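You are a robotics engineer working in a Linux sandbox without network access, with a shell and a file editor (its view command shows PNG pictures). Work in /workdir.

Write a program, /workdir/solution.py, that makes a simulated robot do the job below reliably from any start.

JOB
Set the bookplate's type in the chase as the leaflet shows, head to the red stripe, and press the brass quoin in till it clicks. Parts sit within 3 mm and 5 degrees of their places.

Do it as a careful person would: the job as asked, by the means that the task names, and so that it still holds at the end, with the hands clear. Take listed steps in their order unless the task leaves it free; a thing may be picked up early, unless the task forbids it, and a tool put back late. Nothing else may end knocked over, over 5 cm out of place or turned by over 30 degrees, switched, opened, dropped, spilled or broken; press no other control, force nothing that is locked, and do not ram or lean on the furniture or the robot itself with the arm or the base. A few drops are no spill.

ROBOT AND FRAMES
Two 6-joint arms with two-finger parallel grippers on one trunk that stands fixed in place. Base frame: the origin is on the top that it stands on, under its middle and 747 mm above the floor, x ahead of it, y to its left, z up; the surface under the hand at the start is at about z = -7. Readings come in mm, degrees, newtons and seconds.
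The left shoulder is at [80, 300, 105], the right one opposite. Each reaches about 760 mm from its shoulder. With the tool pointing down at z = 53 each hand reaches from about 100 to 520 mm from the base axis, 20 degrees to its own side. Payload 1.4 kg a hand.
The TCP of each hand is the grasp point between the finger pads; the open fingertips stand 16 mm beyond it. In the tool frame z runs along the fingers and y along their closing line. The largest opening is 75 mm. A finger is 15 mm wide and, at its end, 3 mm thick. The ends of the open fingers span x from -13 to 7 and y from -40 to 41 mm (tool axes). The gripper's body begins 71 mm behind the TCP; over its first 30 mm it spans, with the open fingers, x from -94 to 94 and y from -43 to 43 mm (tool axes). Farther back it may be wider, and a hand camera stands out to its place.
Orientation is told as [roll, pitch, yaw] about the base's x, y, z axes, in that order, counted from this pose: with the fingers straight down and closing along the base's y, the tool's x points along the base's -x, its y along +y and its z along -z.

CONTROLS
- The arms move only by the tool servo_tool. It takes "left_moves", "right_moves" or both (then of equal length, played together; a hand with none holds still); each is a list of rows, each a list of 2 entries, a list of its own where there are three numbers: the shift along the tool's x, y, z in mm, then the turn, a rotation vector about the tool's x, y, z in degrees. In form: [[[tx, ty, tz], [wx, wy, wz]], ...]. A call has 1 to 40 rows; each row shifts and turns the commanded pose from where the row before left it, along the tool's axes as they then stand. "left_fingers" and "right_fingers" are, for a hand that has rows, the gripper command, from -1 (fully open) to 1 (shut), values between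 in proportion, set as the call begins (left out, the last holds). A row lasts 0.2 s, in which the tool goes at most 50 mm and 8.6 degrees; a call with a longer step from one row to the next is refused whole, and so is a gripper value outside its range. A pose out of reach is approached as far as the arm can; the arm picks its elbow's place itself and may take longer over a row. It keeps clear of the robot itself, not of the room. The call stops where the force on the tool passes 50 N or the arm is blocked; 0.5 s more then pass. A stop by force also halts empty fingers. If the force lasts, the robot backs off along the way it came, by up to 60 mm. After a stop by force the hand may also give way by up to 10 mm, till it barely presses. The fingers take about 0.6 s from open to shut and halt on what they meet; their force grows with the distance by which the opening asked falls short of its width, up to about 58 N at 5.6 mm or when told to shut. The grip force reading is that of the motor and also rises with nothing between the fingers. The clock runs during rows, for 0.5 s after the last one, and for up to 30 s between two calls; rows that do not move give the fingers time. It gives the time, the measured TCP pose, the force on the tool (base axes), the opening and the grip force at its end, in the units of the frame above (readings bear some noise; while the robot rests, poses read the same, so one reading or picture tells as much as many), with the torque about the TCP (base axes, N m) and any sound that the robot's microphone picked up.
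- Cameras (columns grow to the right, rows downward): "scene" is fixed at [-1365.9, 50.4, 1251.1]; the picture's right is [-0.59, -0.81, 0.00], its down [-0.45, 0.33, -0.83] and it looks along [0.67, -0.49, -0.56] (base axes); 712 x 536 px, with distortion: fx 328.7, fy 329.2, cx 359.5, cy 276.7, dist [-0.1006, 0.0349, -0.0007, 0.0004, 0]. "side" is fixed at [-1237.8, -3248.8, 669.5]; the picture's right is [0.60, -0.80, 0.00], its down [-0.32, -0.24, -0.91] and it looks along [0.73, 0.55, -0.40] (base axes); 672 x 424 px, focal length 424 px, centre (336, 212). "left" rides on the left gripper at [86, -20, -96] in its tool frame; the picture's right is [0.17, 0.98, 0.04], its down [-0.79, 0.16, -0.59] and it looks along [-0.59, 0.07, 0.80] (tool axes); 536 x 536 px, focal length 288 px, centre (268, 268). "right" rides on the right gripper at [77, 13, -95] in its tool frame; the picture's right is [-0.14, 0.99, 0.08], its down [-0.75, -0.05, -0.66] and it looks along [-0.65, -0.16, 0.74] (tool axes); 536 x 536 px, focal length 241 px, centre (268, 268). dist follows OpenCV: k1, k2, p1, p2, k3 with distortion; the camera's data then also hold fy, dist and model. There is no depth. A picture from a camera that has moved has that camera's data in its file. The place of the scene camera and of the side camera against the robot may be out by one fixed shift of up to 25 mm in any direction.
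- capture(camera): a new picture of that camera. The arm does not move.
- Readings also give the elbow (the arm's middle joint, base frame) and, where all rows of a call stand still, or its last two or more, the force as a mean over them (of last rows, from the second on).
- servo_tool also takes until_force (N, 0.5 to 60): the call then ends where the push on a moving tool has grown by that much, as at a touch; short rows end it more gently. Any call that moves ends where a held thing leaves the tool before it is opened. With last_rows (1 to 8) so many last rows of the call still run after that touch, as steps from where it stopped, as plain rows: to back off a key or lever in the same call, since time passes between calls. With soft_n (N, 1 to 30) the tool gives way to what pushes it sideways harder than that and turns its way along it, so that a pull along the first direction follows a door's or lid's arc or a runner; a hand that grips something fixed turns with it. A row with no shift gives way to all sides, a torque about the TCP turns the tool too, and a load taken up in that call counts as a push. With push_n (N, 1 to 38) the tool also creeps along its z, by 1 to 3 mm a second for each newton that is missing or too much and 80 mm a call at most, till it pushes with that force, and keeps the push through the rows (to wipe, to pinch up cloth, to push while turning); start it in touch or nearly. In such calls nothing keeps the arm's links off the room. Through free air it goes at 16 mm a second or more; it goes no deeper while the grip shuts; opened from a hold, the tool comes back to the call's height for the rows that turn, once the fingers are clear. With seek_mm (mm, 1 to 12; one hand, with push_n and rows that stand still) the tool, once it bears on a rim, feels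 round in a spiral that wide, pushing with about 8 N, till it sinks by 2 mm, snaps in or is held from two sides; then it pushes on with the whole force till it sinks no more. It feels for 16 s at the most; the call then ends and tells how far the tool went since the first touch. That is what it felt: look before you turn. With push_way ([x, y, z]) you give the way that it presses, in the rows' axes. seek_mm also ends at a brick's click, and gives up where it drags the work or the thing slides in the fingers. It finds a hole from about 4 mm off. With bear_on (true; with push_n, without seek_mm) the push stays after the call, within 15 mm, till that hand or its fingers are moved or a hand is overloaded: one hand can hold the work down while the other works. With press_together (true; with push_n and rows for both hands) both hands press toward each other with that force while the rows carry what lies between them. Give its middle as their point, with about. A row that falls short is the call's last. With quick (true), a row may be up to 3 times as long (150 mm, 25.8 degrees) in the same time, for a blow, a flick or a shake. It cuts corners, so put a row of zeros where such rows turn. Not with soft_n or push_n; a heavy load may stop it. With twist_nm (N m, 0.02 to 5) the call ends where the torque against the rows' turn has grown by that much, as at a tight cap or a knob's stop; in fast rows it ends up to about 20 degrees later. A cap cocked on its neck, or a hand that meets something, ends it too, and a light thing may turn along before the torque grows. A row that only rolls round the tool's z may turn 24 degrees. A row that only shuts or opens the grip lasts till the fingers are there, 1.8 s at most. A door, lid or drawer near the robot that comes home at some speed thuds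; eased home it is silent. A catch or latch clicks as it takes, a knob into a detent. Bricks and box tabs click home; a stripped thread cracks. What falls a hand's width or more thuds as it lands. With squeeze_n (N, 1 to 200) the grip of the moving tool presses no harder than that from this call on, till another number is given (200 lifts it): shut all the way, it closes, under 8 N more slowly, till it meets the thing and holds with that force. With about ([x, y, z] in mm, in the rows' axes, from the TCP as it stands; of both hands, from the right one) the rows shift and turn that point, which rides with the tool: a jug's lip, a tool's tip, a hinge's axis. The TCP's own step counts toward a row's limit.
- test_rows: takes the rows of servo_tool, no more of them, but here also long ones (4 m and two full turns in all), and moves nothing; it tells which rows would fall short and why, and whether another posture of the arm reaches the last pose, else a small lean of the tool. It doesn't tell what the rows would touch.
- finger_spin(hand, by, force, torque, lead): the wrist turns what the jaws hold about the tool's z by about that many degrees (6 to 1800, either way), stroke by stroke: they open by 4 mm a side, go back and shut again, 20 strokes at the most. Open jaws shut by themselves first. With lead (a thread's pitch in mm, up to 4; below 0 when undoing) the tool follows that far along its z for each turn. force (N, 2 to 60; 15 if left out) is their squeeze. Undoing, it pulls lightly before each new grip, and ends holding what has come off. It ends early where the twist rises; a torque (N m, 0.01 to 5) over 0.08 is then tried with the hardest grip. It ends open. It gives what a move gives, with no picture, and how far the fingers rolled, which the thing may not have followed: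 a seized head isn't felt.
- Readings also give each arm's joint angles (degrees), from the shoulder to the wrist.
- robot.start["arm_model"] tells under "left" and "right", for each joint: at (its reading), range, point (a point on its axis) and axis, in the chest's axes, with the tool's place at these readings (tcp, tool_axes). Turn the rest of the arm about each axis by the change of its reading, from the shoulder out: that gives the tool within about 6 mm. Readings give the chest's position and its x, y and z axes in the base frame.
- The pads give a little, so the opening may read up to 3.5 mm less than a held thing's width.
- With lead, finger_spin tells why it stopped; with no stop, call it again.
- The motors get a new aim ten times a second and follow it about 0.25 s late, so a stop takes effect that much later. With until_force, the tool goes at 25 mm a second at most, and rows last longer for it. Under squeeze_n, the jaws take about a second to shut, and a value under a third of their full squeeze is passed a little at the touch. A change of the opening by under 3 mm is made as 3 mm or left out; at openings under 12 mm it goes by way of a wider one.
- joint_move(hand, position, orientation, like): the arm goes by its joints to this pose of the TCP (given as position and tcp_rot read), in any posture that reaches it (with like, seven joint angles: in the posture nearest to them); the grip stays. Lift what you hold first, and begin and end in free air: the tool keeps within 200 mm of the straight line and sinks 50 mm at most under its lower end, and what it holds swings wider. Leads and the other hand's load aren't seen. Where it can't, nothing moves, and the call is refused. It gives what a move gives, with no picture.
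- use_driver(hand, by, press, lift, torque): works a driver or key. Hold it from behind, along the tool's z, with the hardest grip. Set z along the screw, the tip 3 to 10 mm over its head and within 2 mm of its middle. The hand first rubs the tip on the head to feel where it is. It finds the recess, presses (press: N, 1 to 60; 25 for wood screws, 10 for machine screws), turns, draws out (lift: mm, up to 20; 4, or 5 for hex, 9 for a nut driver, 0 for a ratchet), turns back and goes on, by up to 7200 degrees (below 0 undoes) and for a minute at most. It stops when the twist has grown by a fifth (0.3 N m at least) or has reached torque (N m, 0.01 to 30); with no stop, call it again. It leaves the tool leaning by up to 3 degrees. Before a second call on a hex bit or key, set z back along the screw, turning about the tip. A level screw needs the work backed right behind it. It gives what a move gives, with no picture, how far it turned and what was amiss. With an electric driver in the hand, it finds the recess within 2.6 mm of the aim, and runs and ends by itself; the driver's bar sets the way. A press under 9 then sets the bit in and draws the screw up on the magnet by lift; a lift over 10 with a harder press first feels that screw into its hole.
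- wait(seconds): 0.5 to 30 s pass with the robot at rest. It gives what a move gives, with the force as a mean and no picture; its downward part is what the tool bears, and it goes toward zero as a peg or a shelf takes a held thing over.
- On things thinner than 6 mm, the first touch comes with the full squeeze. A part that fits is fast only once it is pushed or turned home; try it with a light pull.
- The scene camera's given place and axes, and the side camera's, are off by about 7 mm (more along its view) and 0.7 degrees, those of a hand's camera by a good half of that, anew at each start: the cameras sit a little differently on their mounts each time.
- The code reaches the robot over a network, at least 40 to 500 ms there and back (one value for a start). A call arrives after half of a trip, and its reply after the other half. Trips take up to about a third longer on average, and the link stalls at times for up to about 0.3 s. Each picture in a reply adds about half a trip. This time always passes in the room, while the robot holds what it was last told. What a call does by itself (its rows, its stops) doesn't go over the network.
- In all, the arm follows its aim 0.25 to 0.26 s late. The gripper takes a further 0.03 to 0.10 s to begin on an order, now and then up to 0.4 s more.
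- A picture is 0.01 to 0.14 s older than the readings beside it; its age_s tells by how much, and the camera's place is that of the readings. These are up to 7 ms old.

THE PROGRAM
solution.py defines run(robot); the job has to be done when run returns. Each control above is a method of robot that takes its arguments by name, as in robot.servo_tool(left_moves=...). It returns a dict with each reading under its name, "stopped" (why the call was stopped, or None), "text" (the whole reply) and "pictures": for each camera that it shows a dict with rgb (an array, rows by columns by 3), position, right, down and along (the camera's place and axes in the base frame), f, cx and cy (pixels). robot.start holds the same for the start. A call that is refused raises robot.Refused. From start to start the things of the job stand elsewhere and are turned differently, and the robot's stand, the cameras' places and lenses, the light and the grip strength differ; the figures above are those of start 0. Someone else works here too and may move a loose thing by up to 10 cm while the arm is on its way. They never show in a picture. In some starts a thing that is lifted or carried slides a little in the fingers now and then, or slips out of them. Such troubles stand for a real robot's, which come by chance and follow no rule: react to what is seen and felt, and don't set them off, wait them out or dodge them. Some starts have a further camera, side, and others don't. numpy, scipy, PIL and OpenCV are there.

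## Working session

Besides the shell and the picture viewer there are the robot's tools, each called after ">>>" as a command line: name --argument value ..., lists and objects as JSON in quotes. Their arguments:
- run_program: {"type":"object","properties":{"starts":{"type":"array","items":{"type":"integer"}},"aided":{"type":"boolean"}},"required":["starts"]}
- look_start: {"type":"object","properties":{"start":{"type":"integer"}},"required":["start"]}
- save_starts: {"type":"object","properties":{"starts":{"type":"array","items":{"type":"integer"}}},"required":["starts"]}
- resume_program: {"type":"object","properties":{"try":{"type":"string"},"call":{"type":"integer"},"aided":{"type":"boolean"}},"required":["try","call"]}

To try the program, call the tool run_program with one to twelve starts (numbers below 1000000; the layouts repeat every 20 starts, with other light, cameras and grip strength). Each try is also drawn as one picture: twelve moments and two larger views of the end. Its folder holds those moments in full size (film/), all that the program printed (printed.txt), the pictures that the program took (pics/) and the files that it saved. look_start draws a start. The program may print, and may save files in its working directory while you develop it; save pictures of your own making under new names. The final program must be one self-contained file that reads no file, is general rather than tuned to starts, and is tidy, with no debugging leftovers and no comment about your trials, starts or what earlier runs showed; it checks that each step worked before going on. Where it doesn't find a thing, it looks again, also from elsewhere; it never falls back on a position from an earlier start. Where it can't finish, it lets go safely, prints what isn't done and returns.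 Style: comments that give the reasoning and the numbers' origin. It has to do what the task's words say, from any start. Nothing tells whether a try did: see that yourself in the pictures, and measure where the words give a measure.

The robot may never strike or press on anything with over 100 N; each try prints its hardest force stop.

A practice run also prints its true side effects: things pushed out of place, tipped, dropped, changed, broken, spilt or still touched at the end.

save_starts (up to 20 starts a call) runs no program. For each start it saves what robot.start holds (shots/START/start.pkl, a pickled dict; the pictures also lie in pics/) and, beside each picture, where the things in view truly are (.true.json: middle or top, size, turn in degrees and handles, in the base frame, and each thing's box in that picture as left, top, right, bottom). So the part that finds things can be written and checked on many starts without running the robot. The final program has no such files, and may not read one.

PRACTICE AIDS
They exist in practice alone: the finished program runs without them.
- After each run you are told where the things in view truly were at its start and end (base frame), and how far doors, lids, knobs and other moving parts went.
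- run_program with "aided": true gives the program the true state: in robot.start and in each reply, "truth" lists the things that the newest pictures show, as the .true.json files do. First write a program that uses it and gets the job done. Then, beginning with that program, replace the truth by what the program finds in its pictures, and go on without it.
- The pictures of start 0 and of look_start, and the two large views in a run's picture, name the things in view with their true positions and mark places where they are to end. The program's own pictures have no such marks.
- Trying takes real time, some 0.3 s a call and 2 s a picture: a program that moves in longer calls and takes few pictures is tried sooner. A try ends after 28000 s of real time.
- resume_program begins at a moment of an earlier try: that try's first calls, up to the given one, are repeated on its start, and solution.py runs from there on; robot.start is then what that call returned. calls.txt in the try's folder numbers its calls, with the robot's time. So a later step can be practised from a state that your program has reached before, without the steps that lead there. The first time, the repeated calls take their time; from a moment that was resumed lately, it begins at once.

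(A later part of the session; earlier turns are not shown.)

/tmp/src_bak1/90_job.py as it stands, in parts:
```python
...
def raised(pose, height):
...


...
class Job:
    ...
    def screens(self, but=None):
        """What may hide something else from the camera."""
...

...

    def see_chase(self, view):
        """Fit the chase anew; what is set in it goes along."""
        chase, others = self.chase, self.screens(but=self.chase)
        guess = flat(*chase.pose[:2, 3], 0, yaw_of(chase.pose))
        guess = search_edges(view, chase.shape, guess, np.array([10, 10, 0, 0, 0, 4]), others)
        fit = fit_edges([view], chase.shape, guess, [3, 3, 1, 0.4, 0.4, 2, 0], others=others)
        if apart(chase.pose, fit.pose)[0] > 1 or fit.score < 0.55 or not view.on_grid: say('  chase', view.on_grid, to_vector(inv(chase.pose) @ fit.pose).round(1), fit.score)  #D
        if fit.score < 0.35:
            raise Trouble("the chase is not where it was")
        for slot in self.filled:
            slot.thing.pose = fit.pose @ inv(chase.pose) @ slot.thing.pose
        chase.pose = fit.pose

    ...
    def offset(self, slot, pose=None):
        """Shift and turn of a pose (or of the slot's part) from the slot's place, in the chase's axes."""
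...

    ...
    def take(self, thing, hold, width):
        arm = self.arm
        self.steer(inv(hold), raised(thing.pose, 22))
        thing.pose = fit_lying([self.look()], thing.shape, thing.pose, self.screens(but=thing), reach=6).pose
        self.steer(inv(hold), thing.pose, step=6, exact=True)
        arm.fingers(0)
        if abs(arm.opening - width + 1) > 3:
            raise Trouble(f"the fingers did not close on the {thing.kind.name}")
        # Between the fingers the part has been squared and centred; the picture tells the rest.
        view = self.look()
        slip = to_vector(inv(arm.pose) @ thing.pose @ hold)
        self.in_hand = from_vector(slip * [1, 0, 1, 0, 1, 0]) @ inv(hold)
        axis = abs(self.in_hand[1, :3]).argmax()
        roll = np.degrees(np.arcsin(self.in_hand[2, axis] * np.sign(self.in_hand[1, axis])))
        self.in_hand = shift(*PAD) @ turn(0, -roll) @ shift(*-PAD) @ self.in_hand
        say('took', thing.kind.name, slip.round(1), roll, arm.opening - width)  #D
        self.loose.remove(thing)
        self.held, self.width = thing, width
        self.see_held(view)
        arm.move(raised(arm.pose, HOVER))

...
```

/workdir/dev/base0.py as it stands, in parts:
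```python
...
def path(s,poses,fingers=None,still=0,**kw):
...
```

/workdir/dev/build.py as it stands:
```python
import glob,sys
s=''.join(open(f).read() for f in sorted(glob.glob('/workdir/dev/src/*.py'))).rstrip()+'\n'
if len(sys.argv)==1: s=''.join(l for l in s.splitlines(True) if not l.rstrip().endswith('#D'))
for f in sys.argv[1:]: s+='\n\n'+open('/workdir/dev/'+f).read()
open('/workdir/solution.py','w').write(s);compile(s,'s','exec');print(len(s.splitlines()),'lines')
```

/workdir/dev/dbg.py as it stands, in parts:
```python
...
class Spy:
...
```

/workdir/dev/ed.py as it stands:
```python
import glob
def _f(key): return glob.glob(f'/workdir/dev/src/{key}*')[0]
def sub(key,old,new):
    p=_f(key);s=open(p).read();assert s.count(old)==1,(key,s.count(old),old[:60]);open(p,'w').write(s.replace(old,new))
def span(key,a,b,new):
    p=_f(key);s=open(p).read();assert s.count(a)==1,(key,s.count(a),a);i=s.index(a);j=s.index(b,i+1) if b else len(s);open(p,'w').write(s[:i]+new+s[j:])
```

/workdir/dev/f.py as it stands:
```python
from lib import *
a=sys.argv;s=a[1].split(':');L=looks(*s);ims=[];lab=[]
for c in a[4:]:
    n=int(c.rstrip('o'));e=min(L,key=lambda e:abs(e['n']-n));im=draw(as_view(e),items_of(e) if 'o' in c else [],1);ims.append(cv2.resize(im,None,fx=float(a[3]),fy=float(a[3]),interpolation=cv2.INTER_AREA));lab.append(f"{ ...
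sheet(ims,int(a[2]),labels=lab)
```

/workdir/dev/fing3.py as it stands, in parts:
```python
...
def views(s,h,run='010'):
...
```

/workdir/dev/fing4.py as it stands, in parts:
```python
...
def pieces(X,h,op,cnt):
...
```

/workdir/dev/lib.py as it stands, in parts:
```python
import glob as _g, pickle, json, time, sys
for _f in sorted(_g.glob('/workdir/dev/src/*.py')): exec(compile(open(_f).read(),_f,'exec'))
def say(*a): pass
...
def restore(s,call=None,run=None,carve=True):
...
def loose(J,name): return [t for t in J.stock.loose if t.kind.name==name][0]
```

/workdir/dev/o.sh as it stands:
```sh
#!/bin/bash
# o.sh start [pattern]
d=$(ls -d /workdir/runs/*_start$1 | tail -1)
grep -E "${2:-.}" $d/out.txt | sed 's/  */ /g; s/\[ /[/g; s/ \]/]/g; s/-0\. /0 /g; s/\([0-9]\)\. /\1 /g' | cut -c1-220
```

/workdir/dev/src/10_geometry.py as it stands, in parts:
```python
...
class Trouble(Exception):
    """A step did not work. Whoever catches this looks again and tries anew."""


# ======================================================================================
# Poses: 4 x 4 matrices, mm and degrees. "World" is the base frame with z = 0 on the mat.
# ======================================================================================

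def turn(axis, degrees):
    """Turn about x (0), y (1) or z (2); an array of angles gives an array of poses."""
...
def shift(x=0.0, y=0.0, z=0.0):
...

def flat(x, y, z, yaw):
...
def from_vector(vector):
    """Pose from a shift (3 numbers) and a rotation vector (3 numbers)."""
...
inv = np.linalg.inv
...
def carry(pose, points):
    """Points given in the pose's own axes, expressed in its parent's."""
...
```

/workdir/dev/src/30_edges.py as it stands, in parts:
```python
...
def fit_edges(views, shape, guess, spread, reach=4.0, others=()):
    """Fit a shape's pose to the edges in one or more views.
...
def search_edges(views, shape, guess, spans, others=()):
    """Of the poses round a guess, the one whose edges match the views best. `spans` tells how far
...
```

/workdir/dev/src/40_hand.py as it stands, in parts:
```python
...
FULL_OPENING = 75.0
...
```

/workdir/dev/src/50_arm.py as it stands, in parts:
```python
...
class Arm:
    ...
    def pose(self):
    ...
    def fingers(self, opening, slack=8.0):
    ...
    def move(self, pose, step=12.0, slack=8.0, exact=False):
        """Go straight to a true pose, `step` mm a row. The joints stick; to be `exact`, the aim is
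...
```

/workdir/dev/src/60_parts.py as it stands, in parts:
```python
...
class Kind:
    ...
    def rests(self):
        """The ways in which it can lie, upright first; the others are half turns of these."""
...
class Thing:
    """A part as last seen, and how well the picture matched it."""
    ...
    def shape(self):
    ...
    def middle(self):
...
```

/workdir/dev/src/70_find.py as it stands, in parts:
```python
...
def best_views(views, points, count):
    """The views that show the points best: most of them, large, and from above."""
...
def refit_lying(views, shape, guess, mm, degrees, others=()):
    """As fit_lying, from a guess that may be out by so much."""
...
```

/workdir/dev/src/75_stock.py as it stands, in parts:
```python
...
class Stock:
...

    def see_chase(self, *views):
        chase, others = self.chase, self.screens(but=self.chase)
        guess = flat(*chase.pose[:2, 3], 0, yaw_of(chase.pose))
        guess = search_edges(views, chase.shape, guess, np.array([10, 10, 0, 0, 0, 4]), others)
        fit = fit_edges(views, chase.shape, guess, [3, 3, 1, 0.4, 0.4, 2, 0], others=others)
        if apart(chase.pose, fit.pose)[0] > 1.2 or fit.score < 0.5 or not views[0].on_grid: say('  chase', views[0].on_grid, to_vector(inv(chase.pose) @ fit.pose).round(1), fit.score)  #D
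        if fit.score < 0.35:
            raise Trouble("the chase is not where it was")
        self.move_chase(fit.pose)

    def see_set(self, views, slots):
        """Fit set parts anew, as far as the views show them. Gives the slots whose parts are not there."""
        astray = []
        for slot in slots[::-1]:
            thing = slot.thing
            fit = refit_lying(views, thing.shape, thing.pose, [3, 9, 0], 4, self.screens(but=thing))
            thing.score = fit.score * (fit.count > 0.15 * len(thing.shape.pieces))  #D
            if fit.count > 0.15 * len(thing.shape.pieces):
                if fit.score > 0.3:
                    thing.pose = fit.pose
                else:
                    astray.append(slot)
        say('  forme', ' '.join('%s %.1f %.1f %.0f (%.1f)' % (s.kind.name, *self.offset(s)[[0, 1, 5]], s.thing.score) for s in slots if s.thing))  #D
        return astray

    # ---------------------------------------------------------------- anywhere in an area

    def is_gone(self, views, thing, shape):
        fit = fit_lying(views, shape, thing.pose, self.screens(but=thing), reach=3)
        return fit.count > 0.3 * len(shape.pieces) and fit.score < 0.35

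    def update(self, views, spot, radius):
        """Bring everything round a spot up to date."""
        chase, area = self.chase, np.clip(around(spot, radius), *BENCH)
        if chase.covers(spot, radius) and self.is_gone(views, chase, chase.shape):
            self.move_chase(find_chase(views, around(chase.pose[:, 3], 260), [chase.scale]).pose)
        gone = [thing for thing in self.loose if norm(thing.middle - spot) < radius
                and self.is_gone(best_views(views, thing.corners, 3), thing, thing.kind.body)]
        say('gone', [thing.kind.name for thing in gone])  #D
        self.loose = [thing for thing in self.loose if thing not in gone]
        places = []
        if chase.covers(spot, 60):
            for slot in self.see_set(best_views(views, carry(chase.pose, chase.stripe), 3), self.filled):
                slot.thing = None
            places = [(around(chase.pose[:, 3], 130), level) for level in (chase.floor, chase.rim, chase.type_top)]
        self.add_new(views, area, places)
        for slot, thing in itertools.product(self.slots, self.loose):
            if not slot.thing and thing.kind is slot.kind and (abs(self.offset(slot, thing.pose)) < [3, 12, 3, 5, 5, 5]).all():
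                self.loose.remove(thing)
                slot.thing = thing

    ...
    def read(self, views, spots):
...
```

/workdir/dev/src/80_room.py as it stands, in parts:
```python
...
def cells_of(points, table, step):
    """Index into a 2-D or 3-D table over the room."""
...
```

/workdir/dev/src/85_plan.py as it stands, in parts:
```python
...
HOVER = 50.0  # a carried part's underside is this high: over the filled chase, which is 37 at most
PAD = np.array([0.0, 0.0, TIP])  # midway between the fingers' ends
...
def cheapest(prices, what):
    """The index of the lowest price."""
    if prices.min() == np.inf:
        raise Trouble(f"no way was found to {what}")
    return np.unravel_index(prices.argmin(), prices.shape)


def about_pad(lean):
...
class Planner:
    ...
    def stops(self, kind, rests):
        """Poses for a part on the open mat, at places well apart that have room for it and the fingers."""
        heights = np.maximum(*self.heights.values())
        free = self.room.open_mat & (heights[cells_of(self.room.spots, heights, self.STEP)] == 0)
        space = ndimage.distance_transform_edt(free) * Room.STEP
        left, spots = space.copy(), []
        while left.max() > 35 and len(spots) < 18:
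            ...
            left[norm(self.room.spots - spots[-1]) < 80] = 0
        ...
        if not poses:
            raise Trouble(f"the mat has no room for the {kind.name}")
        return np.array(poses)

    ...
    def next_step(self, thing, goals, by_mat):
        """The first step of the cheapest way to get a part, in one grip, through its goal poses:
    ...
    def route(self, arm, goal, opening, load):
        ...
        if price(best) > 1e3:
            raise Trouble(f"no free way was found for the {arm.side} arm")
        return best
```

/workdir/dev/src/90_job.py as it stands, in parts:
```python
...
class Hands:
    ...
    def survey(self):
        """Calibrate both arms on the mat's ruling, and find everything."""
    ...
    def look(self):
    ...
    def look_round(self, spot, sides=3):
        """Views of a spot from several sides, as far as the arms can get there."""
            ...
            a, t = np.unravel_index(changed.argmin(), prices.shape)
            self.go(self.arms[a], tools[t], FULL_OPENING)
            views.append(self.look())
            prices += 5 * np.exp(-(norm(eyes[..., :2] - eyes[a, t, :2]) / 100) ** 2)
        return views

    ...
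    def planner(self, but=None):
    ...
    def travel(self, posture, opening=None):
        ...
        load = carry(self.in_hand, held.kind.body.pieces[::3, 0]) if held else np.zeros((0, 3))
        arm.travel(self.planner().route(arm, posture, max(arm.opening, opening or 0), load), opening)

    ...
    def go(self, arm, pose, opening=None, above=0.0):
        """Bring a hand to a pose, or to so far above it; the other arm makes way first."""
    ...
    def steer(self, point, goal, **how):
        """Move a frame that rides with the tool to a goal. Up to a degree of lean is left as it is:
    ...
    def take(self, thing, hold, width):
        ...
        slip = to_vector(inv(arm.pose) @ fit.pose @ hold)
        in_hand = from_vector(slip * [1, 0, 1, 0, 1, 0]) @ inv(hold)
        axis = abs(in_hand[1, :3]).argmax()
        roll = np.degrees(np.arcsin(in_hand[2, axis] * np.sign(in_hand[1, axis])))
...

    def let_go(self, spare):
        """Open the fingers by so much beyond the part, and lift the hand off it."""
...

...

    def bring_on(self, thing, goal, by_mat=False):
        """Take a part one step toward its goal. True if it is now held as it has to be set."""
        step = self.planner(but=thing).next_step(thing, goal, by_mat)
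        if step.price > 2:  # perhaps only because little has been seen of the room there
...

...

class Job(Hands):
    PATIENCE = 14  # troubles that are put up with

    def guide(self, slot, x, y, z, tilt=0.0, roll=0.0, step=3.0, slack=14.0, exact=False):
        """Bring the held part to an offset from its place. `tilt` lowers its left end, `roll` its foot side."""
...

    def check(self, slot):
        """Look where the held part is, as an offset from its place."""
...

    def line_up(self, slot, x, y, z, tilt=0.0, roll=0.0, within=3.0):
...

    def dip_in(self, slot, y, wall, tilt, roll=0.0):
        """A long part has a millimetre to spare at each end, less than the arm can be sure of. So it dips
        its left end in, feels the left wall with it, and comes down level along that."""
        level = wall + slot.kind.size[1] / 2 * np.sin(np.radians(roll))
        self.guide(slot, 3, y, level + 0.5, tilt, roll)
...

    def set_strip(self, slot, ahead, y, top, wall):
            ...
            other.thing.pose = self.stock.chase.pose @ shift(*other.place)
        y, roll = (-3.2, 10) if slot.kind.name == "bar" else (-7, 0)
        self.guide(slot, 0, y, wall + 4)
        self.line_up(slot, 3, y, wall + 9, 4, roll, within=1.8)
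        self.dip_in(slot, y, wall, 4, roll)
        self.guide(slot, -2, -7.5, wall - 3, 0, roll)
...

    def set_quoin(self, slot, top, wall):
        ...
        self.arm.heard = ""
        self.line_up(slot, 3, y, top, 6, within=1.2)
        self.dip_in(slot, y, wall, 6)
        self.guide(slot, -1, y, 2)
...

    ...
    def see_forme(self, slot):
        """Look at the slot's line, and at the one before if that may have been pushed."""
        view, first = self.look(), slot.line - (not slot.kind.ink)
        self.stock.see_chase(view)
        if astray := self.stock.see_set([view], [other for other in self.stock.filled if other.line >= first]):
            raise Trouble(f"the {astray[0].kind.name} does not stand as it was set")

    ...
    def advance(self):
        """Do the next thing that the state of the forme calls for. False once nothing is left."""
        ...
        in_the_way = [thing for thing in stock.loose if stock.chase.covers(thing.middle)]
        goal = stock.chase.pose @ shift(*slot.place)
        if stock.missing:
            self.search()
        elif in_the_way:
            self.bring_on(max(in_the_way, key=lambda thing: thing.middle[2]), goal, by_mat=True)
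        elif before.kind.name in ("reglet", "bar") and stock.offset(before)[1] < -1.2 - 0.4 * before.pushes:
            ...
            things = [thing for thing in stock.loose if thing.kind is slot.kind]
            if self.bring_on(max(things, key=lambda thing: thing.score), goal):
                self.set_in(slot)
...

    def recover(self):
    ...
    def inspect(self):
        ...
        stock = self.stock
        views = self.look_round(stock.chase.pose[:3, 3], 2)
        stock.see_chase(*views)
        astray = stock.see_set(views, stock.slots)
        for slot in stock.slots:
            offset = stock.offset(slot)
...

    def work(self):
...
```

```bash
cd /workdir/dev && cat > /tmp/e.py <<'EOF'
import sys; sys.path.insert(0,'/workdir/dev')
from ed import *
sub('10','''    """A step did not work. Whoever catches this looks again and tries anew."""
''','''    """A step did not work. Whoever catches this looks again and tries anew."""


class NoWay(Trouble):
    """A step could not be planned, so nothing has moved."""
''')
sub('85','raise Trouble(f"no way was found to {what}")','raise NoWay(f"no way was found to {what}")')
sub('85','raise Trouble(f"no free way','raise NoWay(f"no free way')
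sub('85','raise Trouble(f"the mat has no room','raise NoWay(f"the mat has no room')
sub('90','max(arm.opening, opening or 0)','arm.opening if opening is None else opening')
sub('90','''            self.go(self.arms[a], tools[t], FULL_OPENING)
            views.append(self.look())
''','''            with contextlib.suppress(NoWay):
                self.go(self.arms[a], tools[t], FULL_OPENING)
                views.append(self.look())
''')
EOF
python3 /tmp/e.py; cat > t20.py <<'EOF'
from lib import *
import lib
J=restore(108,34);K=J.stock;K.loose=[];K.lumps=[];K.chase.pose=flat(330,-150,0,0);P=J.planner();J.room.doubt*=0
class Done(Exception): pass
def stop(*a,**k): raise Done
P.ways_on=stop
rng=np.random.default_rng(0);print(J.room.leaflet.frame[:2,3])
for name in sys.argv[1:]:
    k=K.kinds[name];rest=k.rests()[name=='quoin'];print(name)
    for x in range(680,-30,-35):
        row=''
        for y in range(560,-10,-28):
            t=Thing(k,flat(x,y,0,rng.uniform(0,360))@rest,1);H=P.heights[J.arms[0]]
            if H[cells_of(carry(t.pose,k.body.pieces[:,0]),H,2.)].any(): row+=' ';continue
            try: s=P.next_step(t,[K.chase.pose],True);row+='s'
            except Done:
                row+='.' if not out or out[-1][3]<np.inf else 'X'
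            out=[];lib.say=lambda *a:out.append(a)
        print('%4d'%x,row)
EOF
sed -i 's/^rng=/out=[];lib.say=lambda *a:out.append(a)\nrng=/' t20.py; (python3 t20.py star I > /tmp/a.txt &  python3 t20.py bar quoin > /tmp/b.txt; wait); paste /tmp/a.txt /tmp/b.txt
```

```text
[508.45  29.31]	[508.45  29.31]
star	bar
 680 XX...s....X.         	 680 XX..Xs.X..X.         
 645 .s.........X         	 645 .s.....ssX.          
 610 ............         	 610 .X.......X.          
 575 ............         	 575 .X..........         
 540 ............         	 540 ............         
 505 ............         	 505 ...........          
 470 .....................	 470 ............ .   .   
 435 .....................	 435 .....................
 400 .....................	 400 .....................
 365 .....................	 365 .....................
 330 .....................	 330 .....................
 295 .....................	 295 .....................
 260 .....................	 260 .....................
 225 .....................	 225 .....................
 190 .....................	 190 .....................
 155 .....................	 155 .....    ............
 120 .....         .......	 120 .....          ......
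  85 .....          ......	  85 .....s          . .  
  50 .....          ...   	  50 .....          ..    
  15 .....          ...   	  15 .....          ..    
 -20 ........X  .......   	 -20 ........      ...    
I	quoin
 680 XsX.......XX         	 680 XXXXssssXsXX         
 645 X...........         	 645 Xss.s...sssX         
 610 ............         	 610 s...s......          
 575 ............         	 575 ...........s         
 540 ............         	 540 ...........s         
 505 ..............       	 505 .............        
 470 .....................	 470 ................... .
 435 .....................	 435 .....................
 400 .....................	 400 .....................
 365 .....................	 365 .....................
 330 .....................	 330 .....................
 295 .....................	 295 .....................
 260 .....................	 260 .....................
 225 .....................	 225 .....................
 190 .....................	 190 .....................
 155 .....................	 155 .........XX..........
 120 ......     X ........	 120 .....s         ......
  85 .....         .......	  85 .....         .....X 
  50 .....         .....  	  50 .....          ...   
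  15 ......        ....   	  15 .....          ..    
 -20 ........XXX.......   	 -20 .......X  XXX.....   
```

```bash
cd /workdir/dev && cat > /tmp/e.py <<'EOF'
import sys; sys.path.insert(0,'/workdir/dev')
from ed import *
sub('75','''    def see_chase(self, *views):''','''    def see_chase(self, view):''')
sub('75','search_edges(views, chase.shape','search_edges([view], chase.shape')
sub('75','fit_edges(views, chase.shape','fit_edges([view], chase.shape')
sub('75',"or not views[0].on_grid: say('  chase', views[0].on_grid,","or not view.on_grid: say('  chase', view.on_grid,")
span('75','    def see_set(self','    # ---------------------------------------------------------------- anywhere','''    def see_set(self, views, slots):
        """Fit the chase and these slots' parts anew, view by view, since the views' own places differ by a
        millimetre or so. Gives the slots whose parts some view misses and none bears out."""
        best = {}
        for view in views:
            self.see_chase(view)
            for slot in slots[::-1]:
                thing = slot.thing
                fit = refit_lying([view], thing.shape, thing.pose, [3, 9, 0], 4, self.screens(but=thing))
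                if fit.count > 0.15 * len(thing.shape.pieces) and fit.score > best.get(slot, -1):
                    best[slot] = fit.score
                    if fit.score > 0.3:
                        thing.pose = fit.pose
        say('  forme', ' '.join('%s %.1f %.1f %.0f (%.1f)' % (s.kind.name, *self.offset(s)[[0, 1, 5]], best.get(s, 0)) for s in slots if s.thing))  #D
        return [slot for slot, score in best.items() if score <= 0.3]

''')
sub('75','''self.see_set(best_views(views, carry(chase.pose, chase.stripe), 3), self.filled):''','''self.see_set(best_views(views, carry(chase.pose, chase.shape.pieces[:, 0]), 3)[::-1], self.filled):''')
sub('90','''        view, first = self.look(), slot.line - (not slot.kind.ink)
        self.stock.see_chase(view)
        if astray := self.stock.see_set([view], [other''','''        first = slot.line - (not slot.kind.ink)
        if astray := self.stock.see_set([self.look()], [other''')
sub('90','''        views = self.look_round(stock.chase.pose[:3, 3], 2)
        stock.see_chase(*views)
        astray = stock.see_set(views, stock.slots)
''','''        astray = stock.see_set(self.look_round(stock.chase.pose[:3, 3], 2), stock.slots)
''')
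sub('90','def bring_on(self, thing, goal, by_mat=False):\n        """Take a part one step toward its goal.','def bring_on(self, thing, goals, by_mat=False):\n        """Take a part one step toward its goal poses.')
s=open('/workdir/dev/src/90_job.py').read().replace('next_step(thing, goal, by_mat)','next_step(thing, goals, by_mat)');open('/workdir/dev/src/90_job.py','w').write(s)
sub('90','''        goal = stock.chase.pose @ shift(*slot.place)
        if stock.missing:''','''        goals = [self.near_place(slot, 0, 0, 0), self.near_place(slot, 3, -5, 20, *DIPS.get(slot.kind.name, ()))]
        if stock.missing:''')
sub('90','thing.middle[2]), goal, by_mat=True)','thing.middle[2]), goals, by_mat=True)')
sub('90','thing.score), goal):','thing.score), goals):')
sub('90','''class Job(Hands):''','''DIPS = {"reglet": (4, 0), "bar": (4, 10), "quoin": (6, 0)}  # the tilt and roll with which the long parts enter


class Job(Hands):''')
span('90','    def guide(self','    def check(self','''    def near_place(self, slot, x, y, z, tilt=0.0, roll=0.0):
        """A part's pose at an offset from its place. `tilt` lowers its left end, `roll` its foot side."""
        return self.stock.chase.pose @ shift(*slot.place + [x, y, z]) @ turn(1, -tilt) @ turn(0, roll)

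    def guide(self, slot, *offset, step=3.0, slack=14.0, exact=False):
        """Bring the held part to an offset from its place."""
        self.steer(self.in_hand, self.near_place(slot, *offset), step=step, slack=slack, exact=exact)

''')
sub('90','''        y, roll = (-3.2, 10) if slot.kind.name == "bar" else (-7, 0)
''','''        tilt, roll = DIPS[slot.kind.name]
        y = -3.2 if roll else -7
''')
sub('90','wall + 9, 4, roll, within=1.8)','wall + 9, tilt, roll, within=1.8)')
sub('90','self.dip_in(slot, y, wall, 4, roll)','self.dip_in(slot, y, wall)')
sub('90','self.line_up(slot, 3, y, top, 6, within=1.2)','self.line_up(slot, 3, y, top, *DIPS["quoin"], within=1.2)')
sub('90','self.dip_in(slot, y, wall, 6)','self.dip_in(slot, y, wall)')
sub('90','def dip_in(self, slot, y, wall, tilt, roll=0.0):','def dip_in(self, slot, y, wall):')
sub('90','''        level = wall + slot.kind.size[1] / 2 * np''','''        tilt, roll = DIPS[slot.kind.name]
        level = wall + slot.kind.size[1] / 2 * np''')
span('90','''        axis = abs(in_hand[1, :3]).argmax()''','    def let_go','''        say('took', thing.kind.name, fit.score, slip.round(1), arm.opening - width)  #D
        stock.loose.remove(thing)
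        stock.held = thing
        arm.move(raised(arm.pose, HOVER))
        axis = abs(self.in_hand[1, :3]).argmax()
        roll = np.degrees(np.arcsin(self.in_hand[2, axis] * np.sign(self.in_hand[1, axis])))
        if abs(roll) > 3:  # taken aslant, it may have righted itself between the fingers, or stuck
            view, spread = arm.look(), [0.5] * 3 + [1] * 3 + [0]
            self.in_hand = max(about_pad(turn(0, np.linspace(0, -roll, 4))) @ self.in_hand,
                               key=lambda way: fit_edges([view], thing.shape, arm.pose @ way, spread, 2).score)
            say('  roll', roll, '->', np.degrees(np.arcsin(self.in_hand[2, axis] * np.sign(self.in_hand[1, axis]))))  #D

''')
sub('90','        in_hand = from_vector(slip','        self.in_hand = from_vector(slip')
EOF
python3 /tmp/e.py; bash o.sh 102 | awk '$1>=440' | cut -c1-170; python3 f.py 102 3 0.8 546 548 550 558o 567o 586o
```

```text
442 862 at [-0.4 -8.3 0.1 0 -0.9 -0.] lag [-2.1 0.1 -2.7]
446 868 forme S -1.2 -8.1 1 (0.6) I -0.8 -7.6 -4 (0.5) R -0.8 -8.4 -0 (0.6) B -0.6 -7.4 -0 (0.7) I -0.6 -8.6 0 (0.6) L -0.4 -8.6 -0 (0.8)
446 868 plan bar right 1.8 take 1.56 goal
449 877 see bar True [-0.1 0.3 0 0 0 0.] 0.5
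457 886 took bar 0.6 [0.8 -0.7 -0.2 -0.3 -0.7 -0.3] 0.0 -0.78
460 893 at [5.3 -17.3 38.8 0 0.5 -0.1] lag [-1.4 0.4 -0.4]
462 895 at [-0.7 -12.1 27.9 -0.2 0.3 -0.] lag [-1 -0.4 1.]
465 902 Trouble a pose is out of the right arm's reach ['advance', 'set_in', 'set_strip', 'line_up', 'guide', 'steer', 'move', 'reading_for']
466 903 put 0.77 (np.int64(0), np.int64(30))
480 939 gone []
480 939 forme star -0.7 -0.0 -0 (0.7) X -0.3 -0.1 -0 (0.6) E -0.2 -0.2 0 (0.6) star 0.0 -0.2 0 (0.7) reglet -0.5 0.0 -0 (0.5) S -0.6 -0.3 0 (0.6) I -0.5 -0.3 0 (0.5) R -0
480 939 stock 0.98 quoin:0.67~ missing [] lumps 2
480 939 plan bar right 1.28 take 0.06 goal
483 950 see bar True [0.7 2.1 0 0 0 0.1] 0.72
490 958 took bar 0.87 [-0.2 0 -0.6 -0.7 -0.3 0.2] 0.0 -0.78
493 965 at [3.4 -8.6 38.6 0.1 0.1 0.3] lag [-0.5 0.5 0.4]
495 966 at [1.4 -5.6 27.1 0.2 -0.3 0.2] lag [-1 0.3 1.5]
498 972 Trouble a pose is out of the right arm's reach ['advance', 'set_in', 'set_strip', 'line_up', 'guide', 'steer', 'move', 'reading_for']
499 973 put 0.77 (np.int64(0), np.int64(24))
513 1008 gone []
513 1008 forme star -0.4 0.2 -0 (0.7) X -0.1 0.1 -0 (0.6) E -0.0 -0.0 -0 (0.6) star 0.2 -0.0 0 (0.7) reglet -0.3 0.4 -0 (0.6) S -0.4 -0.0 0 (0.7) I -0.3 -0.0 0 (0.5) R -0
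513 1008 stock 0.98 quoin:0.67~ missing [] lumps 2
513 1008 plan bar right 2.22 take 0.06 [210 -160.]
516 1019 see bar True [-1 -1.6 0 0 0 0.] 0.7
523 1027 took bar 0.89 [0.6 0.5 -0.5 -0.6 -0.6 0.3] 0.0 -0.78
524 1029 put 0.06 (np.int64(0), np.int64(0))
531 1041 plan bar right 1.11 take 0.16 goal
533 1043 see bar True [-1.1 -0.1 0 0 0 -0.2] 0.75
541 1052 took bar 0.72 [0 0.5 -0.2 0.2 0.3 0.2] 0.0 -0.78
543 1057 short 145.19 10.99 [55.71 25.34 87.65 61.13 -12.31 110.16] [70.59 4.59 103.06 66.09 -4.37 100.34] ['head pan, tilt: [2.7, 58.3]', 'stopped in row 6 (right hand):
543 1057 Trouble the right arm fell short: stopped in row 6 (right hand): the held thing left the tool; the commanded pose is now the measured one ['advance', 'set_in', '
550 1076 gone []
550 1076 forme star -0.8 0.2 0 (0.6) X -0.4 0.2 -0 (0.5) E 0.2 0.3 -1 (0.5) star 0.5 0.2 -0 (0.6) reglet -0.5 1.0 0 (0.7) S -0.9 0.1 0 (0.5) I -0.6 -0.0 1 (0.5) R -0.3 -0
550 1076 stock 0.98 quoin:0.67~ bar:0.62 missing [] lumps 2
550 1076 plan bar right 4.93 take 2.8 goal
555 1096 plan bar right 3.6 take 1.47 goal
558 1106 see bar True [6.2 -10.4 0 0 0 -3.5] 0.23
558 1106 Trouble the bar is not where it was ['advance', 'bring_on', 'see_loose']
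567 1137 gone []
567 1137 forme star -0.4 0.1 0 (0.7) X -0.5 -0.0 -0 (0.5) E -0.5 -0.1 0 (0.6) star -0.4 -0.2 -0 (0.7) reglet -0.5 1.0 0 (0.0) S -0.5 -0.0 0 (0.7) I -0.5 -0.0 -0 (0.5) R -
567 1137 stock 0.98 quoin:0.67~ bar:0.67 missing [] lumps 2
567 1137 plan bar right 2.54 take 0.25 goal
570 1152 see bar True [2.5 1 0 0 0 1.7] 0.54
578 1162 Trouble the fingers did not close on the bar ['advance', 'bring_on', 'take']
586 1183 gone ['bar']
586 1183 forme star -0.2 0.4 -0 (0.6) X 0.1 0.8 0 (0.5) E 0.1 0.9 -0 (0.6) star 0.2 1.0 -0 (0.7) reglet 0.4 1.4 -0 (0.8) S 0.0 -0.2 5 (0.5) I -0.5 -0.0 -0 (0.0) R 1.8 0.6
586 1183 stock 0.98 quoin:0.67~ bar:0.55 missing [] lumps 2
586 1183 plan bar right 3.65 take 1.51 goal
588 1188 see bar True [0.2 -11.4 0 0 0 -2.7] 0.26
588 1188 Trouble the bar is not where it was ['advance', 'bring_on', 'see_loose']
```

View /workdir/pics/m.png

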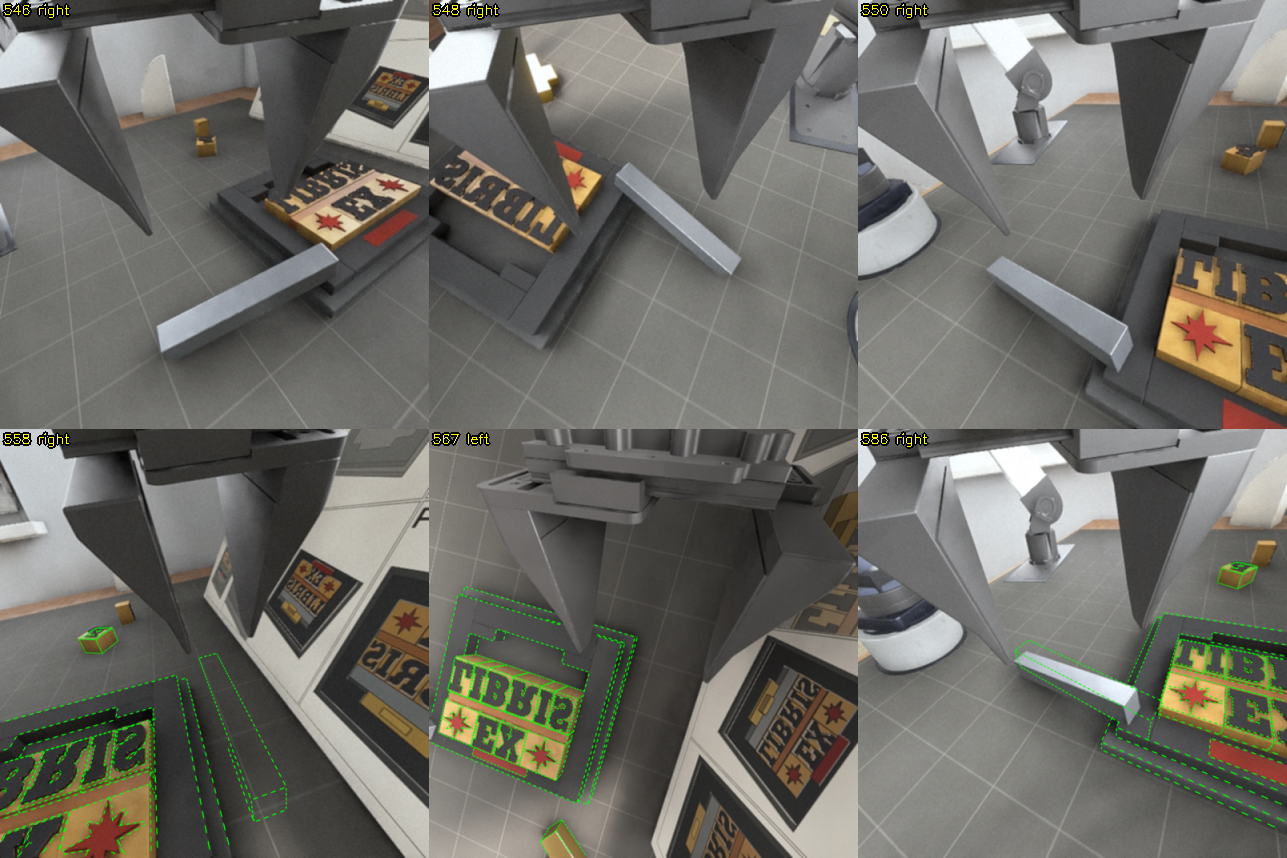

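```bash
cd /workdir/dev && cat > drop0.py <<'EOF'
def run(robot):
    robot=Spy(robot);J=Job(robot);J.survey();K=J.stock;rng=np.random.default_rng(int(abs(K.chase.pose[0,3])*1000))
    for i in range(rng.choice([1,3,4,7])):
        try: J.advance()
        except Trouble as e: say('Trouble',e);J.recover()
    todo=[s for s in K.slots if not s.thing];todo=[s for s in todo if not s.kind.ink]+[s for s in todo if s.kind.ink][:4];rng.shuffle(todo);a0=rng.uniform(0,360)
    for i,s in enumerate(todo[:6]):
        try:
            t=[t for t in K.loose if t.kind is s.kind][0]
            r=rng.uniform(45,100) if s.kind.ink else rng.uniform(50,125)
            goal=K.chase.pose@turn(2,a0+i*137)@shift(r)@turn(2,-a0-i*137+rng.uniform(-25,25))
            for _ in range(5):
                if J.bring_on(t,[raised(goal,50)]): break
            J.go(J.arm,goal@inv(J.in_hand),above=rng.uniform(48,70));J.arm.fingers(J.width+12);K.held=None
            spot=carry(J.arm.pose,PAD)*[1,1,0];n=_N[0];J.look_round(spot);say('DROP',s.kind.name,n,_N[0],*spot[:2])
        except Trouble as e:
            say('Trouble',e)
            if K.held: J.arm.fingers(75);K.held=None
EOF
cd ..; python3 dev/build.py dbg.py drop0.py; python3 dev/lint.py | grep undefined; cat dev/src/20_view.py | sed -n 1,75p
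```

```text
2347 lines
# ======================================================================================
# Pictures, and the cutting mat's grid as a measuring target
# ======================================================================================

# The grey mat is ruled in 13 by 19 cells over 680 by 960 mm (measured against the arms' travel).
GRID_PITCH = np.array([680 / 13, 960 / 19])
GRID_HEIGHT = 0.6  # things stand this much lower than the ruling seems to lie


class View:
    """One picture. `pose` is the camera's (x right, y down, z along) in the world."""

    def __init__(self, picture):
        self.rgb = np.ascontiguousarray(picture["rgb"], np.uint8)
        self.focal = float(picture["f"])
        self.centre = np.array([picture["cx"], picture["cy"]], float) - 0.5  # counted in pixel middles
        self.size = np.array(self.rgb.shape[1::-1])
        u, _, v = np.linalg.svd(np.c_[picture["right"], picture["down"], picture["along"]])
        self.told_pose = shift(*picture["position"])
        self.told_pose[:3, :3] = u @ v
        self.pose = self.told_pose
        self.open_sight = np.ones(self.rgb.shape[:2], np.uint8)  # 0 where the own hand hides the room
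        self.tint = np.zeros(2)  # the hue in which this camera shows the grey mat
        self.pieces, self.piece_hues = line_pieces(self.rgb)
        self.on_grid = False

    @property
    def eye(self):
        return self.pose[:3, 3]

    def edges(self):
        return edge_field(self.rgb, 1.0, 0.04)

    def yellow(self):
        """High on bare wood and low on both the black and the red ink, even where that gleams."""
        return self.rgb @ np.float32([0, 1, -0.5])

    def project(self, points):
        local = (np.asarray(points, float) - self.eye) @ self.pose[:3, :3]
        return local[..., :2] / np.maximum(local[..., 2:], 1.0) * self.focal + self.centre

    def rays(self, pixels):
        """Directions in the camera's own axes."""
        slope = (np.asarray(pixels, float) - self.centre) / self.focal
        return np.concatenate([slope, np.ones(slope.shape[:-1] + (1,))], -1)

    def on_plane(self, pixels, height):
        rays = self.rays(pixels) @ self.pose[:3, :3].T
        return self.eye + rays * ((height - self.eye[2]) / np.minimum(rays[..., 2:], -1e-3))

    def shows(self, points, border=3):
        """Which points lie inside the picture and are not behind the own hand."""
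        pixels = self.project(points)
        inside = ((pixels > border) & (pixels < self.size - 1 - border)).all(-1)
        index = np.clip(np.round(pixels), 0, self.size - 1).astype(int)
        return inside & (self.open_sight[index[..., 1], index[..., 0]] > 0)


def sample(image, pixels):
    """Image values at an array (rows, columns, 2) of pixel positions."""
    where = np.clip(pixels, -1e4, 1e4).astype(np.float32)
    return cv2.remap(image, where, None, cv2.INTER_LINEAR, borderMode=cv2.BORDER_REPLICATE)


def hue(rgb):
    """Red against green and green against blue, as logarithms: these hardly change with the light."""
    levels = np.log(np.float32(rgb) + 12)
    return levels[..., :2] - levels[..., 1:]


def ridge_points(rgb):
    """Pixels on thin light lines with the same ground to either side: mask, exact places, normals."""
    grey = cv2.GaussianBlur(np.log(rgb.mean(2, dtype=np.float32) + 20), (0, 0), 1.1)
```

>>> run_program --starts '[109,110,111,113,114,118]' --aided true

```text
start 109: the program ran to its end; ended at 438 s after 227 calls; force stops 0; side effects: none; picture: runs/021_start109/film.png
truly, at the start (base frame, mm): type chase middle [397.0, 37.0, 8.0], turned -96.0 degrees; star block middle [417.0, 192.0, 8.0], turned 59.0 degrees; letter e block middle [321.0, 249.0, 8.0], turned -39.0 degrees; letter x block middle [484.0, 320.0, 8.0], turned 26.0 degrees; star block middle [532.0, -240.0, 8.0], turned -34.0 degrees; letter l block middle [271.0, 350.0, 8.0], turned 30.0 degrees; letter i block middle [332.0, 416.0, 8.0], turned 168.0 degrees; letter b block middle [405.0, 444.0, 8.0], turned -126.0 degrees; letter r block middle [510.0, 155.0, 8.0], turned -50.0 degrees; letter i block middle [230.0, 137.0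, 8.0], turned -164.0 degrees; letter s block middle [219.0, -11.0, 8.0], turned 99.0 degrees; wooden reglet middle [152.0, -144.0, 6.0], turned 40.0 degrees; metal furniture bar middle [382.0, -139.0, 6.0], turned 37.0 degrees; spring quoin middle [295.0, -234.0, 4.0], turned -107.0 degrees; letter f block middle [416.0, 322.0, 8.0], turned -100.0 degrees; letter p block middle [437.0, 259.0, 8.0], turned -117.0 degrees
truly, at the end (base frame, mm): type chase middle [397.0, 37.0, 8.0], turned -96.0 degrees; star block middle [432.0, 77.0, 18.0], turned -96.0 degrees; letter e block middle [425.0, 21.0, 18.0], turned -96.0 degrees; letter x block middle [428.0, 46.0, 18.0], turned -96.0 degrees; star block middle [418.0, -9.0, 18.0], turned 84.0 degrees; letter l block middle [271.0, 350.0, 8.0], turned 30.0 degrees; letter i block middle [332.0, 416.0, 8.0], turned 168.0 degrees; letter b block middle [380.0, 84.0, 18.0], turned -110.0 degrees; letter r block middle [510.0, 155.0, 8.0], turned -50.0 degrees; letter i block middle [372.0, 32.0, 14.0], turned -132.0 degrees; letter s block middle [363.0, -39.0, 30.0], turned -79.0 degrees; wooden reglet middle [441.0, -79.0, 22.0], turned 92.0 degrees; metal furniture bar middle [506.0, -6.0, 6.0], turned 78.0 degrees; spring quoin middle [295.0, -234.0, 4.0], turned -107.0 degrees; glue bottle middle [156.0, 512.0, 84.0], turned 146.0 degrees; letter f block middle [416.0, 322.0, 8.0], turned -100.0 degrees

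start 110: the program ran to its end; ended at 344 s after 148 calls; force stops 0; side effects: none; picture: runs/021_start110/film.png
truly, at the start (base frame, mm): type chase middle [337.0, -7.0, 3.0], turned -77.0 degrees; star block middle [397.0, 249.0, 3.0], turned -9.0 degrees; letter e block middle [402.0, -150.0, 3.0], turned 84.0 degrees; letter x block middle [122.0, -146.0, 3.0], turned 117.0 degrees; star block middle [449.0, 206.0, 3.0], turned 170.0 degrees; letter l block middle [279.0, 349.0, 3.0], turned 43.0 degrees; letter i block middle [434.0, 311.0, 3.0], turned 46.0 degrees; letter b block middle [284.0, 261.0, 3.0], turned -158.0 degrees; letter r block middle [467.0, 76.0, 3.0], turned 11.0 degrees; letter i block middle [170.0, -217.0, 3.0], turned -172.0 degrees; letter s block middle [303.0, 115.0, 3.0], turned 138.0 degrees; wooden reglet middle [140.0, -79.0, 1.0], turned 177.0 degrees; metal furniture bar middle [375.0, -302.0, 1.0], turned 14.0 degrees; spring quoin middle [370.0, -221.0, -1.0], turned 21.0 degrees; letter f block middle [331.0, 201.0, 3.0], turned -33.0 degrees; letter p block middle [386.0, 165.0, 2.0], turned -66.0 degrees
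truly, at the end (base frame, mm): type chase middle [337.0, -7.0, 3.0], turned -77.0 degrees; star block middle [337.0, -51.0, 19.0], turned -77.0 degrees; letter e block middle [402.0, -150.0, 3.0], turned 84.0 degrees; letter x block middle [59.0, -128.0, 3.0], turned 118.0 degrees; star block middle [358.0, 43.0, 14.0], turned 103.0 degrees; letter i block middle [434.0, 311.0, 3.0], turned 46.0 degrees; letter b block middle [284.0, 261.0, 3.0], turned -158.0 degrees; letter r block middle [467.0, 76.0, 3.0], turned 11.0 degrees; letter i block middle [170.0, -217.0, 3.0], turned -172.0 degrees; letter s block middle [327.0, 15.0, 14.0], turned -25.0 degrees; wooden reglet middle [426.0, 69.0, -4.0], turned -73.0 degrees; metal furniture bar middle [270.0, -10.0, 24.0], turned 118.0 degrees; spring quoin middle [370.0, -221.0, -1.0], turned 21.0 degrees; glue bottle middle [240.0, 510.0, 79.0], turned 125.0 degrees; letter p block middle [386.0, 165.0, 2.0], turned -66.0 degrees; letter f block middle [331.0, 201.0, 3.0], turned -33.0 degrees

start 111: the program ran to its end; ended at 495 s after 230 calls; force stops 0; side effects: none; picture: runs/021_start111/film.png
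truly, at the start (base frame, mm): type chase middle [302.0, -68.0, 4.0], turned 8.0 degrees; letter e block middle [94.0, -170.0, 3.0], turned 27.0 degrees; letter x block middle [241.0, 80.0, 3.0], turned 49.0 degrees; star block middle [451.0, -164.0, 3.0], turned -17.0 degrees; letter l block middle [218.0, -266.0, 3.0], turned 148.0 degrees; letter i block middle [365.0, 381.0, 3.0], turned -114.0 degrees; letter b block middle [310.0, 311.0, 3.0], turned 12.0 degrees; letter r block middle [400.0, 117.0, 3.0], turned -147.0 degrees; letter i block middle [241.0, 412.0, 3.0], turned 22.0 degrees; letter s block middle [191.0, 165.0, 3.0], turned 19.0 degrees; wooden reglet middle [101.0, 19.0, 2.0], turned -86.0 degrees; metal furniture bar middle [450.0, -294.0, 2.0], turned 54.0 degrees; spring quoin middle [445.0, -40.0, 0.0], turned -85.0 degrees; letter p block middle [385.0, 245.0, 2.0], turned -123.0 degrees; linen cloth middle [362.0, -457.0, 12.0], its own corners [[332.0, -451.0, -8.0], [272.0, -540.0, 7.0], [478.0, -488.0, -8.0], [382.0, -390.0, -8.0]], 25% lying open; letter f block middle [236.0, 203.0, 8.0], turned -62.0 degrees
truly, at the end (base frame, mm): type chase middle [302.0, -68.0, 4.0], turned 8.0 degrees; star block middle [250.0, -42.0, 15.0], turned -172.0 degrees; letter e block middle [341.0, -121.0, 28.0], turned 18.0 degrees; letter x block middle [284.0, -36.0, 15.0], turned 9.0 degrees; star block middle [162.0, -25.0, 9.0], turned 95.0 degrees; letter l block middle [218.0, -266.0, 3.0], turned 148.0 degrees; letter i block middle [365.0, 381.0, 3.0], turned -114.0 degrees; letter b block middle [310.0, 311.0, 3.0], turned 12.0 degrees; letter r block middle [400.0, 117.0, 3.0], turned -147.0 degrees; letter i block middle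 [241.0, 412.0, 3.0], turned 22.0 degrees; letter s block middle [263.0, -98.0, 15.0], turned 3.0 degrees; wooden reglet middle [383.0, -75.0, 26.0], turned -166.0 degrees; metal furniture bar middle [367.0, -29.0, 29.0], turned 20.0 degrees; spring quoin middle [445.0, -40.0, 0.0], turned -85.0 degrees; letter f block middle [236.0, 203.0, 8.0], turned -62.0 degrees; bookplate leaflet middle [591.0, 72.0, 124.0], turned -80.0 degrees

start 113: the program ran to its end; ended at 532 s after 242 calls; force stops 0; side effects: none; picture: runs/021_start113/film.png
truly, at the start (base frame, mm): type chase middle [359.0, -9.0, 9.0], turned -175.0 degrees; star block middle [412.0, 381.0, 9.0], turned -100.0 degrees; star block middle [381.0, -193.0, 9.0], turned 135.0 degrees; letter i block middle [562.0, -231.0, 9.0], turned 102.0 degrees; wooden reglet middle [444.0, -238.0, 7.0], turned -170.0 degrees; metal furniture bar middle [516.0, -327.0, 7.0], turned 155.0 degrees; spring quoin middle [331.0, -359.0, 5.0], turned -8.0 degrees; letter p block middle [378.0, 193.0, 8.0], turned -47.0 degrees; letter f block middle [311.0, 159.0, 8.0], turned -62.0 degrees; linen cloth middle [409.0, -515.0, 18.0], its own corners [[379.0, -510.0, -3.0], [321.0, -600.0, 13.0], [526.0, -543.0, -3.0], [427.0, -448.0, -3.0]], 25% lying open; glue bottle middle [554.0, 483.0, 84.0], turned 86.0 degrees; bookplate leaflet middle [601.0, 48.0, 135.0], turned -83.0 degrees; sample book leaflet middle [474.0, 291.0, -220.0], turned -101.0 degrees; wall shelf leaflet middle [561.0, -257.0, -220.0], turned -68.0 degrees
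truly, at the end (base frame, mm): type chase middle [359.0, -9.0, 9.0], turned -175.0 degrees; star block middle [312.0, 2.0, 21.0], turned -178.0 degrees; letter e block middle [389.0, 120.0, 10.0], turned -62.0 degrees; letter x block middle [375.0, -41.0, 21.0], turned -175.0 degrees; star block middle [410.0, -39.0, 21.0], turned -175.0 degrees; letter l block middle [161.0, 310.0, 9.0], turned -58.0 degrees; letter i block middle [321.0, -47.0, 16.0], turned -76.0 degrees; letter b block middle [146.0, 41.0, 9.0], turned 156.0 degrees; letter r block middle [203.0, 250.0, 9.0], turned -81.0 degrees; wooden reglet middle [428.0, 10.0, 26.0], turned -174.0 degrees; metal furniture bar middle [516.0, -327.0, 7.0], turned 155.0 degrees; spring quoin middle [330.0, 41.0, 28.0], turned -18.0 degrees; letter f block middle [311.0, 159.0, 8.0], turned -62.0 degrees; letter p block middle [378.0, 193.0, 8.0], turned -47.0 degrees; bookplate leaflet middle [601.0, 48.0, 135.0], turned -83.0 degrees; glue bottle middle [554.0, 483.0, 84.0], turned 86.0 degrees

start 114: the program ran to its end; ended at 395 s after 198 calls; force stops 0; side effects: none; picture: runs/021_start114/film.png
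truly, at the start (base frame, mm): type chase middle [361.0, -59.0, 3.0], turned 179.0 degrees; star block middle [359.0, 353.0, 2.0], turned 41.0 degrees; letter e block middle [309.0, 201.0, 2.0], turned 73.0 degrees; letter x block middle [185.0, -239.0, 2.0], turned 45.0 degrees; star block middle [380.0, 109.0, 2.0], turned 89.0 degrees; letter i block middle [165.0, -19.0, 2.0], turned 178.0 degrees; letter b block middle [240.0, 82.0, 2.0], turned 141.0 degrees; letter r block middle [244.0, 139.0, 2.0], turned 83.0 degrees; letter s block middle [421.0, 457.0, 2.0], turned -107.0 degrees; wooden reglet middle [402.0, -292.0, 1.0], turned 18.0 degrees; metal furniture bar middle [288.0, -246.0, 1.0], turned 98.0 degrees; spring quoin middle [491.0, -199.0, -1.0], turned -129.0 degrees; letter f block middle [321.0, 306.0, 7.0], turned -118.0 degrees; letter p block middle [391.0, 227.0, 3.0], turned -99.0 degrees; linen cloth middle [276.0, -432.0, 12.0], its own corners [[247.0, -421.0, -8.0], [171.0, -495.0, 7.0], [383.0, -486.0, -8.0], [309.0, -371.0, -8.0]], 25% lying open; bookplate leaflet middle [604.0, 86.0, 132.0], turned -97.0 degrees
truly, at the end (base frame, mm): type chase middle [361.0, -59.0, 3.0], turned 179.0 degrees; star block middle [404.0, -85.0, 13.0], turned 177.0 degrees; letter e block middle [405.0, -10.0, 25.0], turned 82.0 degrees; letter x block middle [201.0, 13.0, 2.0], turned -81.0 degrees; star block middle [285.0, -103.0, 25.0], turned -21.0 degrees; letter i block middle [165.0, -19.0, 2.0], turned 178.0 degrees; letter b block middle [240.0, 82.0, 2.0], turned 141.0 degrees; letter r block middle [244.0, 139.0, 2.0], turned 83.0 degrees; letter s block middle [421.0, 457.0, 2.0], turned -107.0 degrees; wooden reglet middle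 [381.0, -107.0, 21.0], turned 167.0 degrees; metal furniture bar middle [313.0, -2.0, 24.0], turned -137.0 degrees; spring quoin middle [491.0, -199.0, -1.0], turned -129.0 degrees; linen cloth middle [276.0, -432.0, 12.0], its own corners [[247.0, -421.0, -8.0], [171.0, -495.0, 7.0], [383.0, -486.0, -8.0], [309.0, -371.0, -8.0]], 25% lying open; letter p block middle [391.0, 227.0, 3.0], turned -99.0 degrees; bookplate leaflet middle [604.0, 86.0, 132.0], turned -97.0 degrees; letter f block middle [321.0, 306.0, 7.0], turned -118.0 degrees

start 118: the program ran to its end; ended at 525 s after 239 calls; force stops 0; side effects: none; picture: runs/021_start118/film.png
truly, at the start (base frame, mm): type chase middle [342.0, -20.0, 3.0], turned -175.0 degrees; star block middle [367.0, 260.0, 2.0], turned 16.0 degrees; letter x block middle [184.0, 439.0, 2.0], turned 16.0 degrees; star block middle [328.0, 145.0, 2.0], turned -115.0 degrees; letter l block middle [387.0, 340.0, 2.0], turned -14.0 degrees; letter b block middle [313.0, 306.0, 2.0], turned -151.0 degrees; letter i block middle [497.0, -229.0, 2.0], turned -13.0 degrees; letter s block middle [114.0, -122.0, 2.0], turned -161.0 degrees; wooden reglet middle [258.0, -311.0, 1.0], turned 178.0 degrees; metal furniture bar middle [289.0, -255.0, 1.0], turned 0.0 degrees; spring quoin middle [418.0, -255.0, -1.0], turned -88.0 degrees; letter p block middle [392.0, 203.0, 5.0], turned -171.0 degrees; letter f block middle [288.0, 254.0, 1.0], turned -86.0 degrees; linen cloth middle [327.0, -458.0, 11.0], its own corners [[298.0, -451.0, -9.0], [232.0, -535.0, 7.0], [441.0, -496.0, -9.0], [351.0, -392.0, -9.0]], 25% lying open; glue bottle middle [603.0, -346.0, 78.0], turned 38.0 degrees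; bookplate leaflet middle [581.0, 69.0, 133.0], turned -83.0 degrees
truly, at the end (base frame, mm):
```

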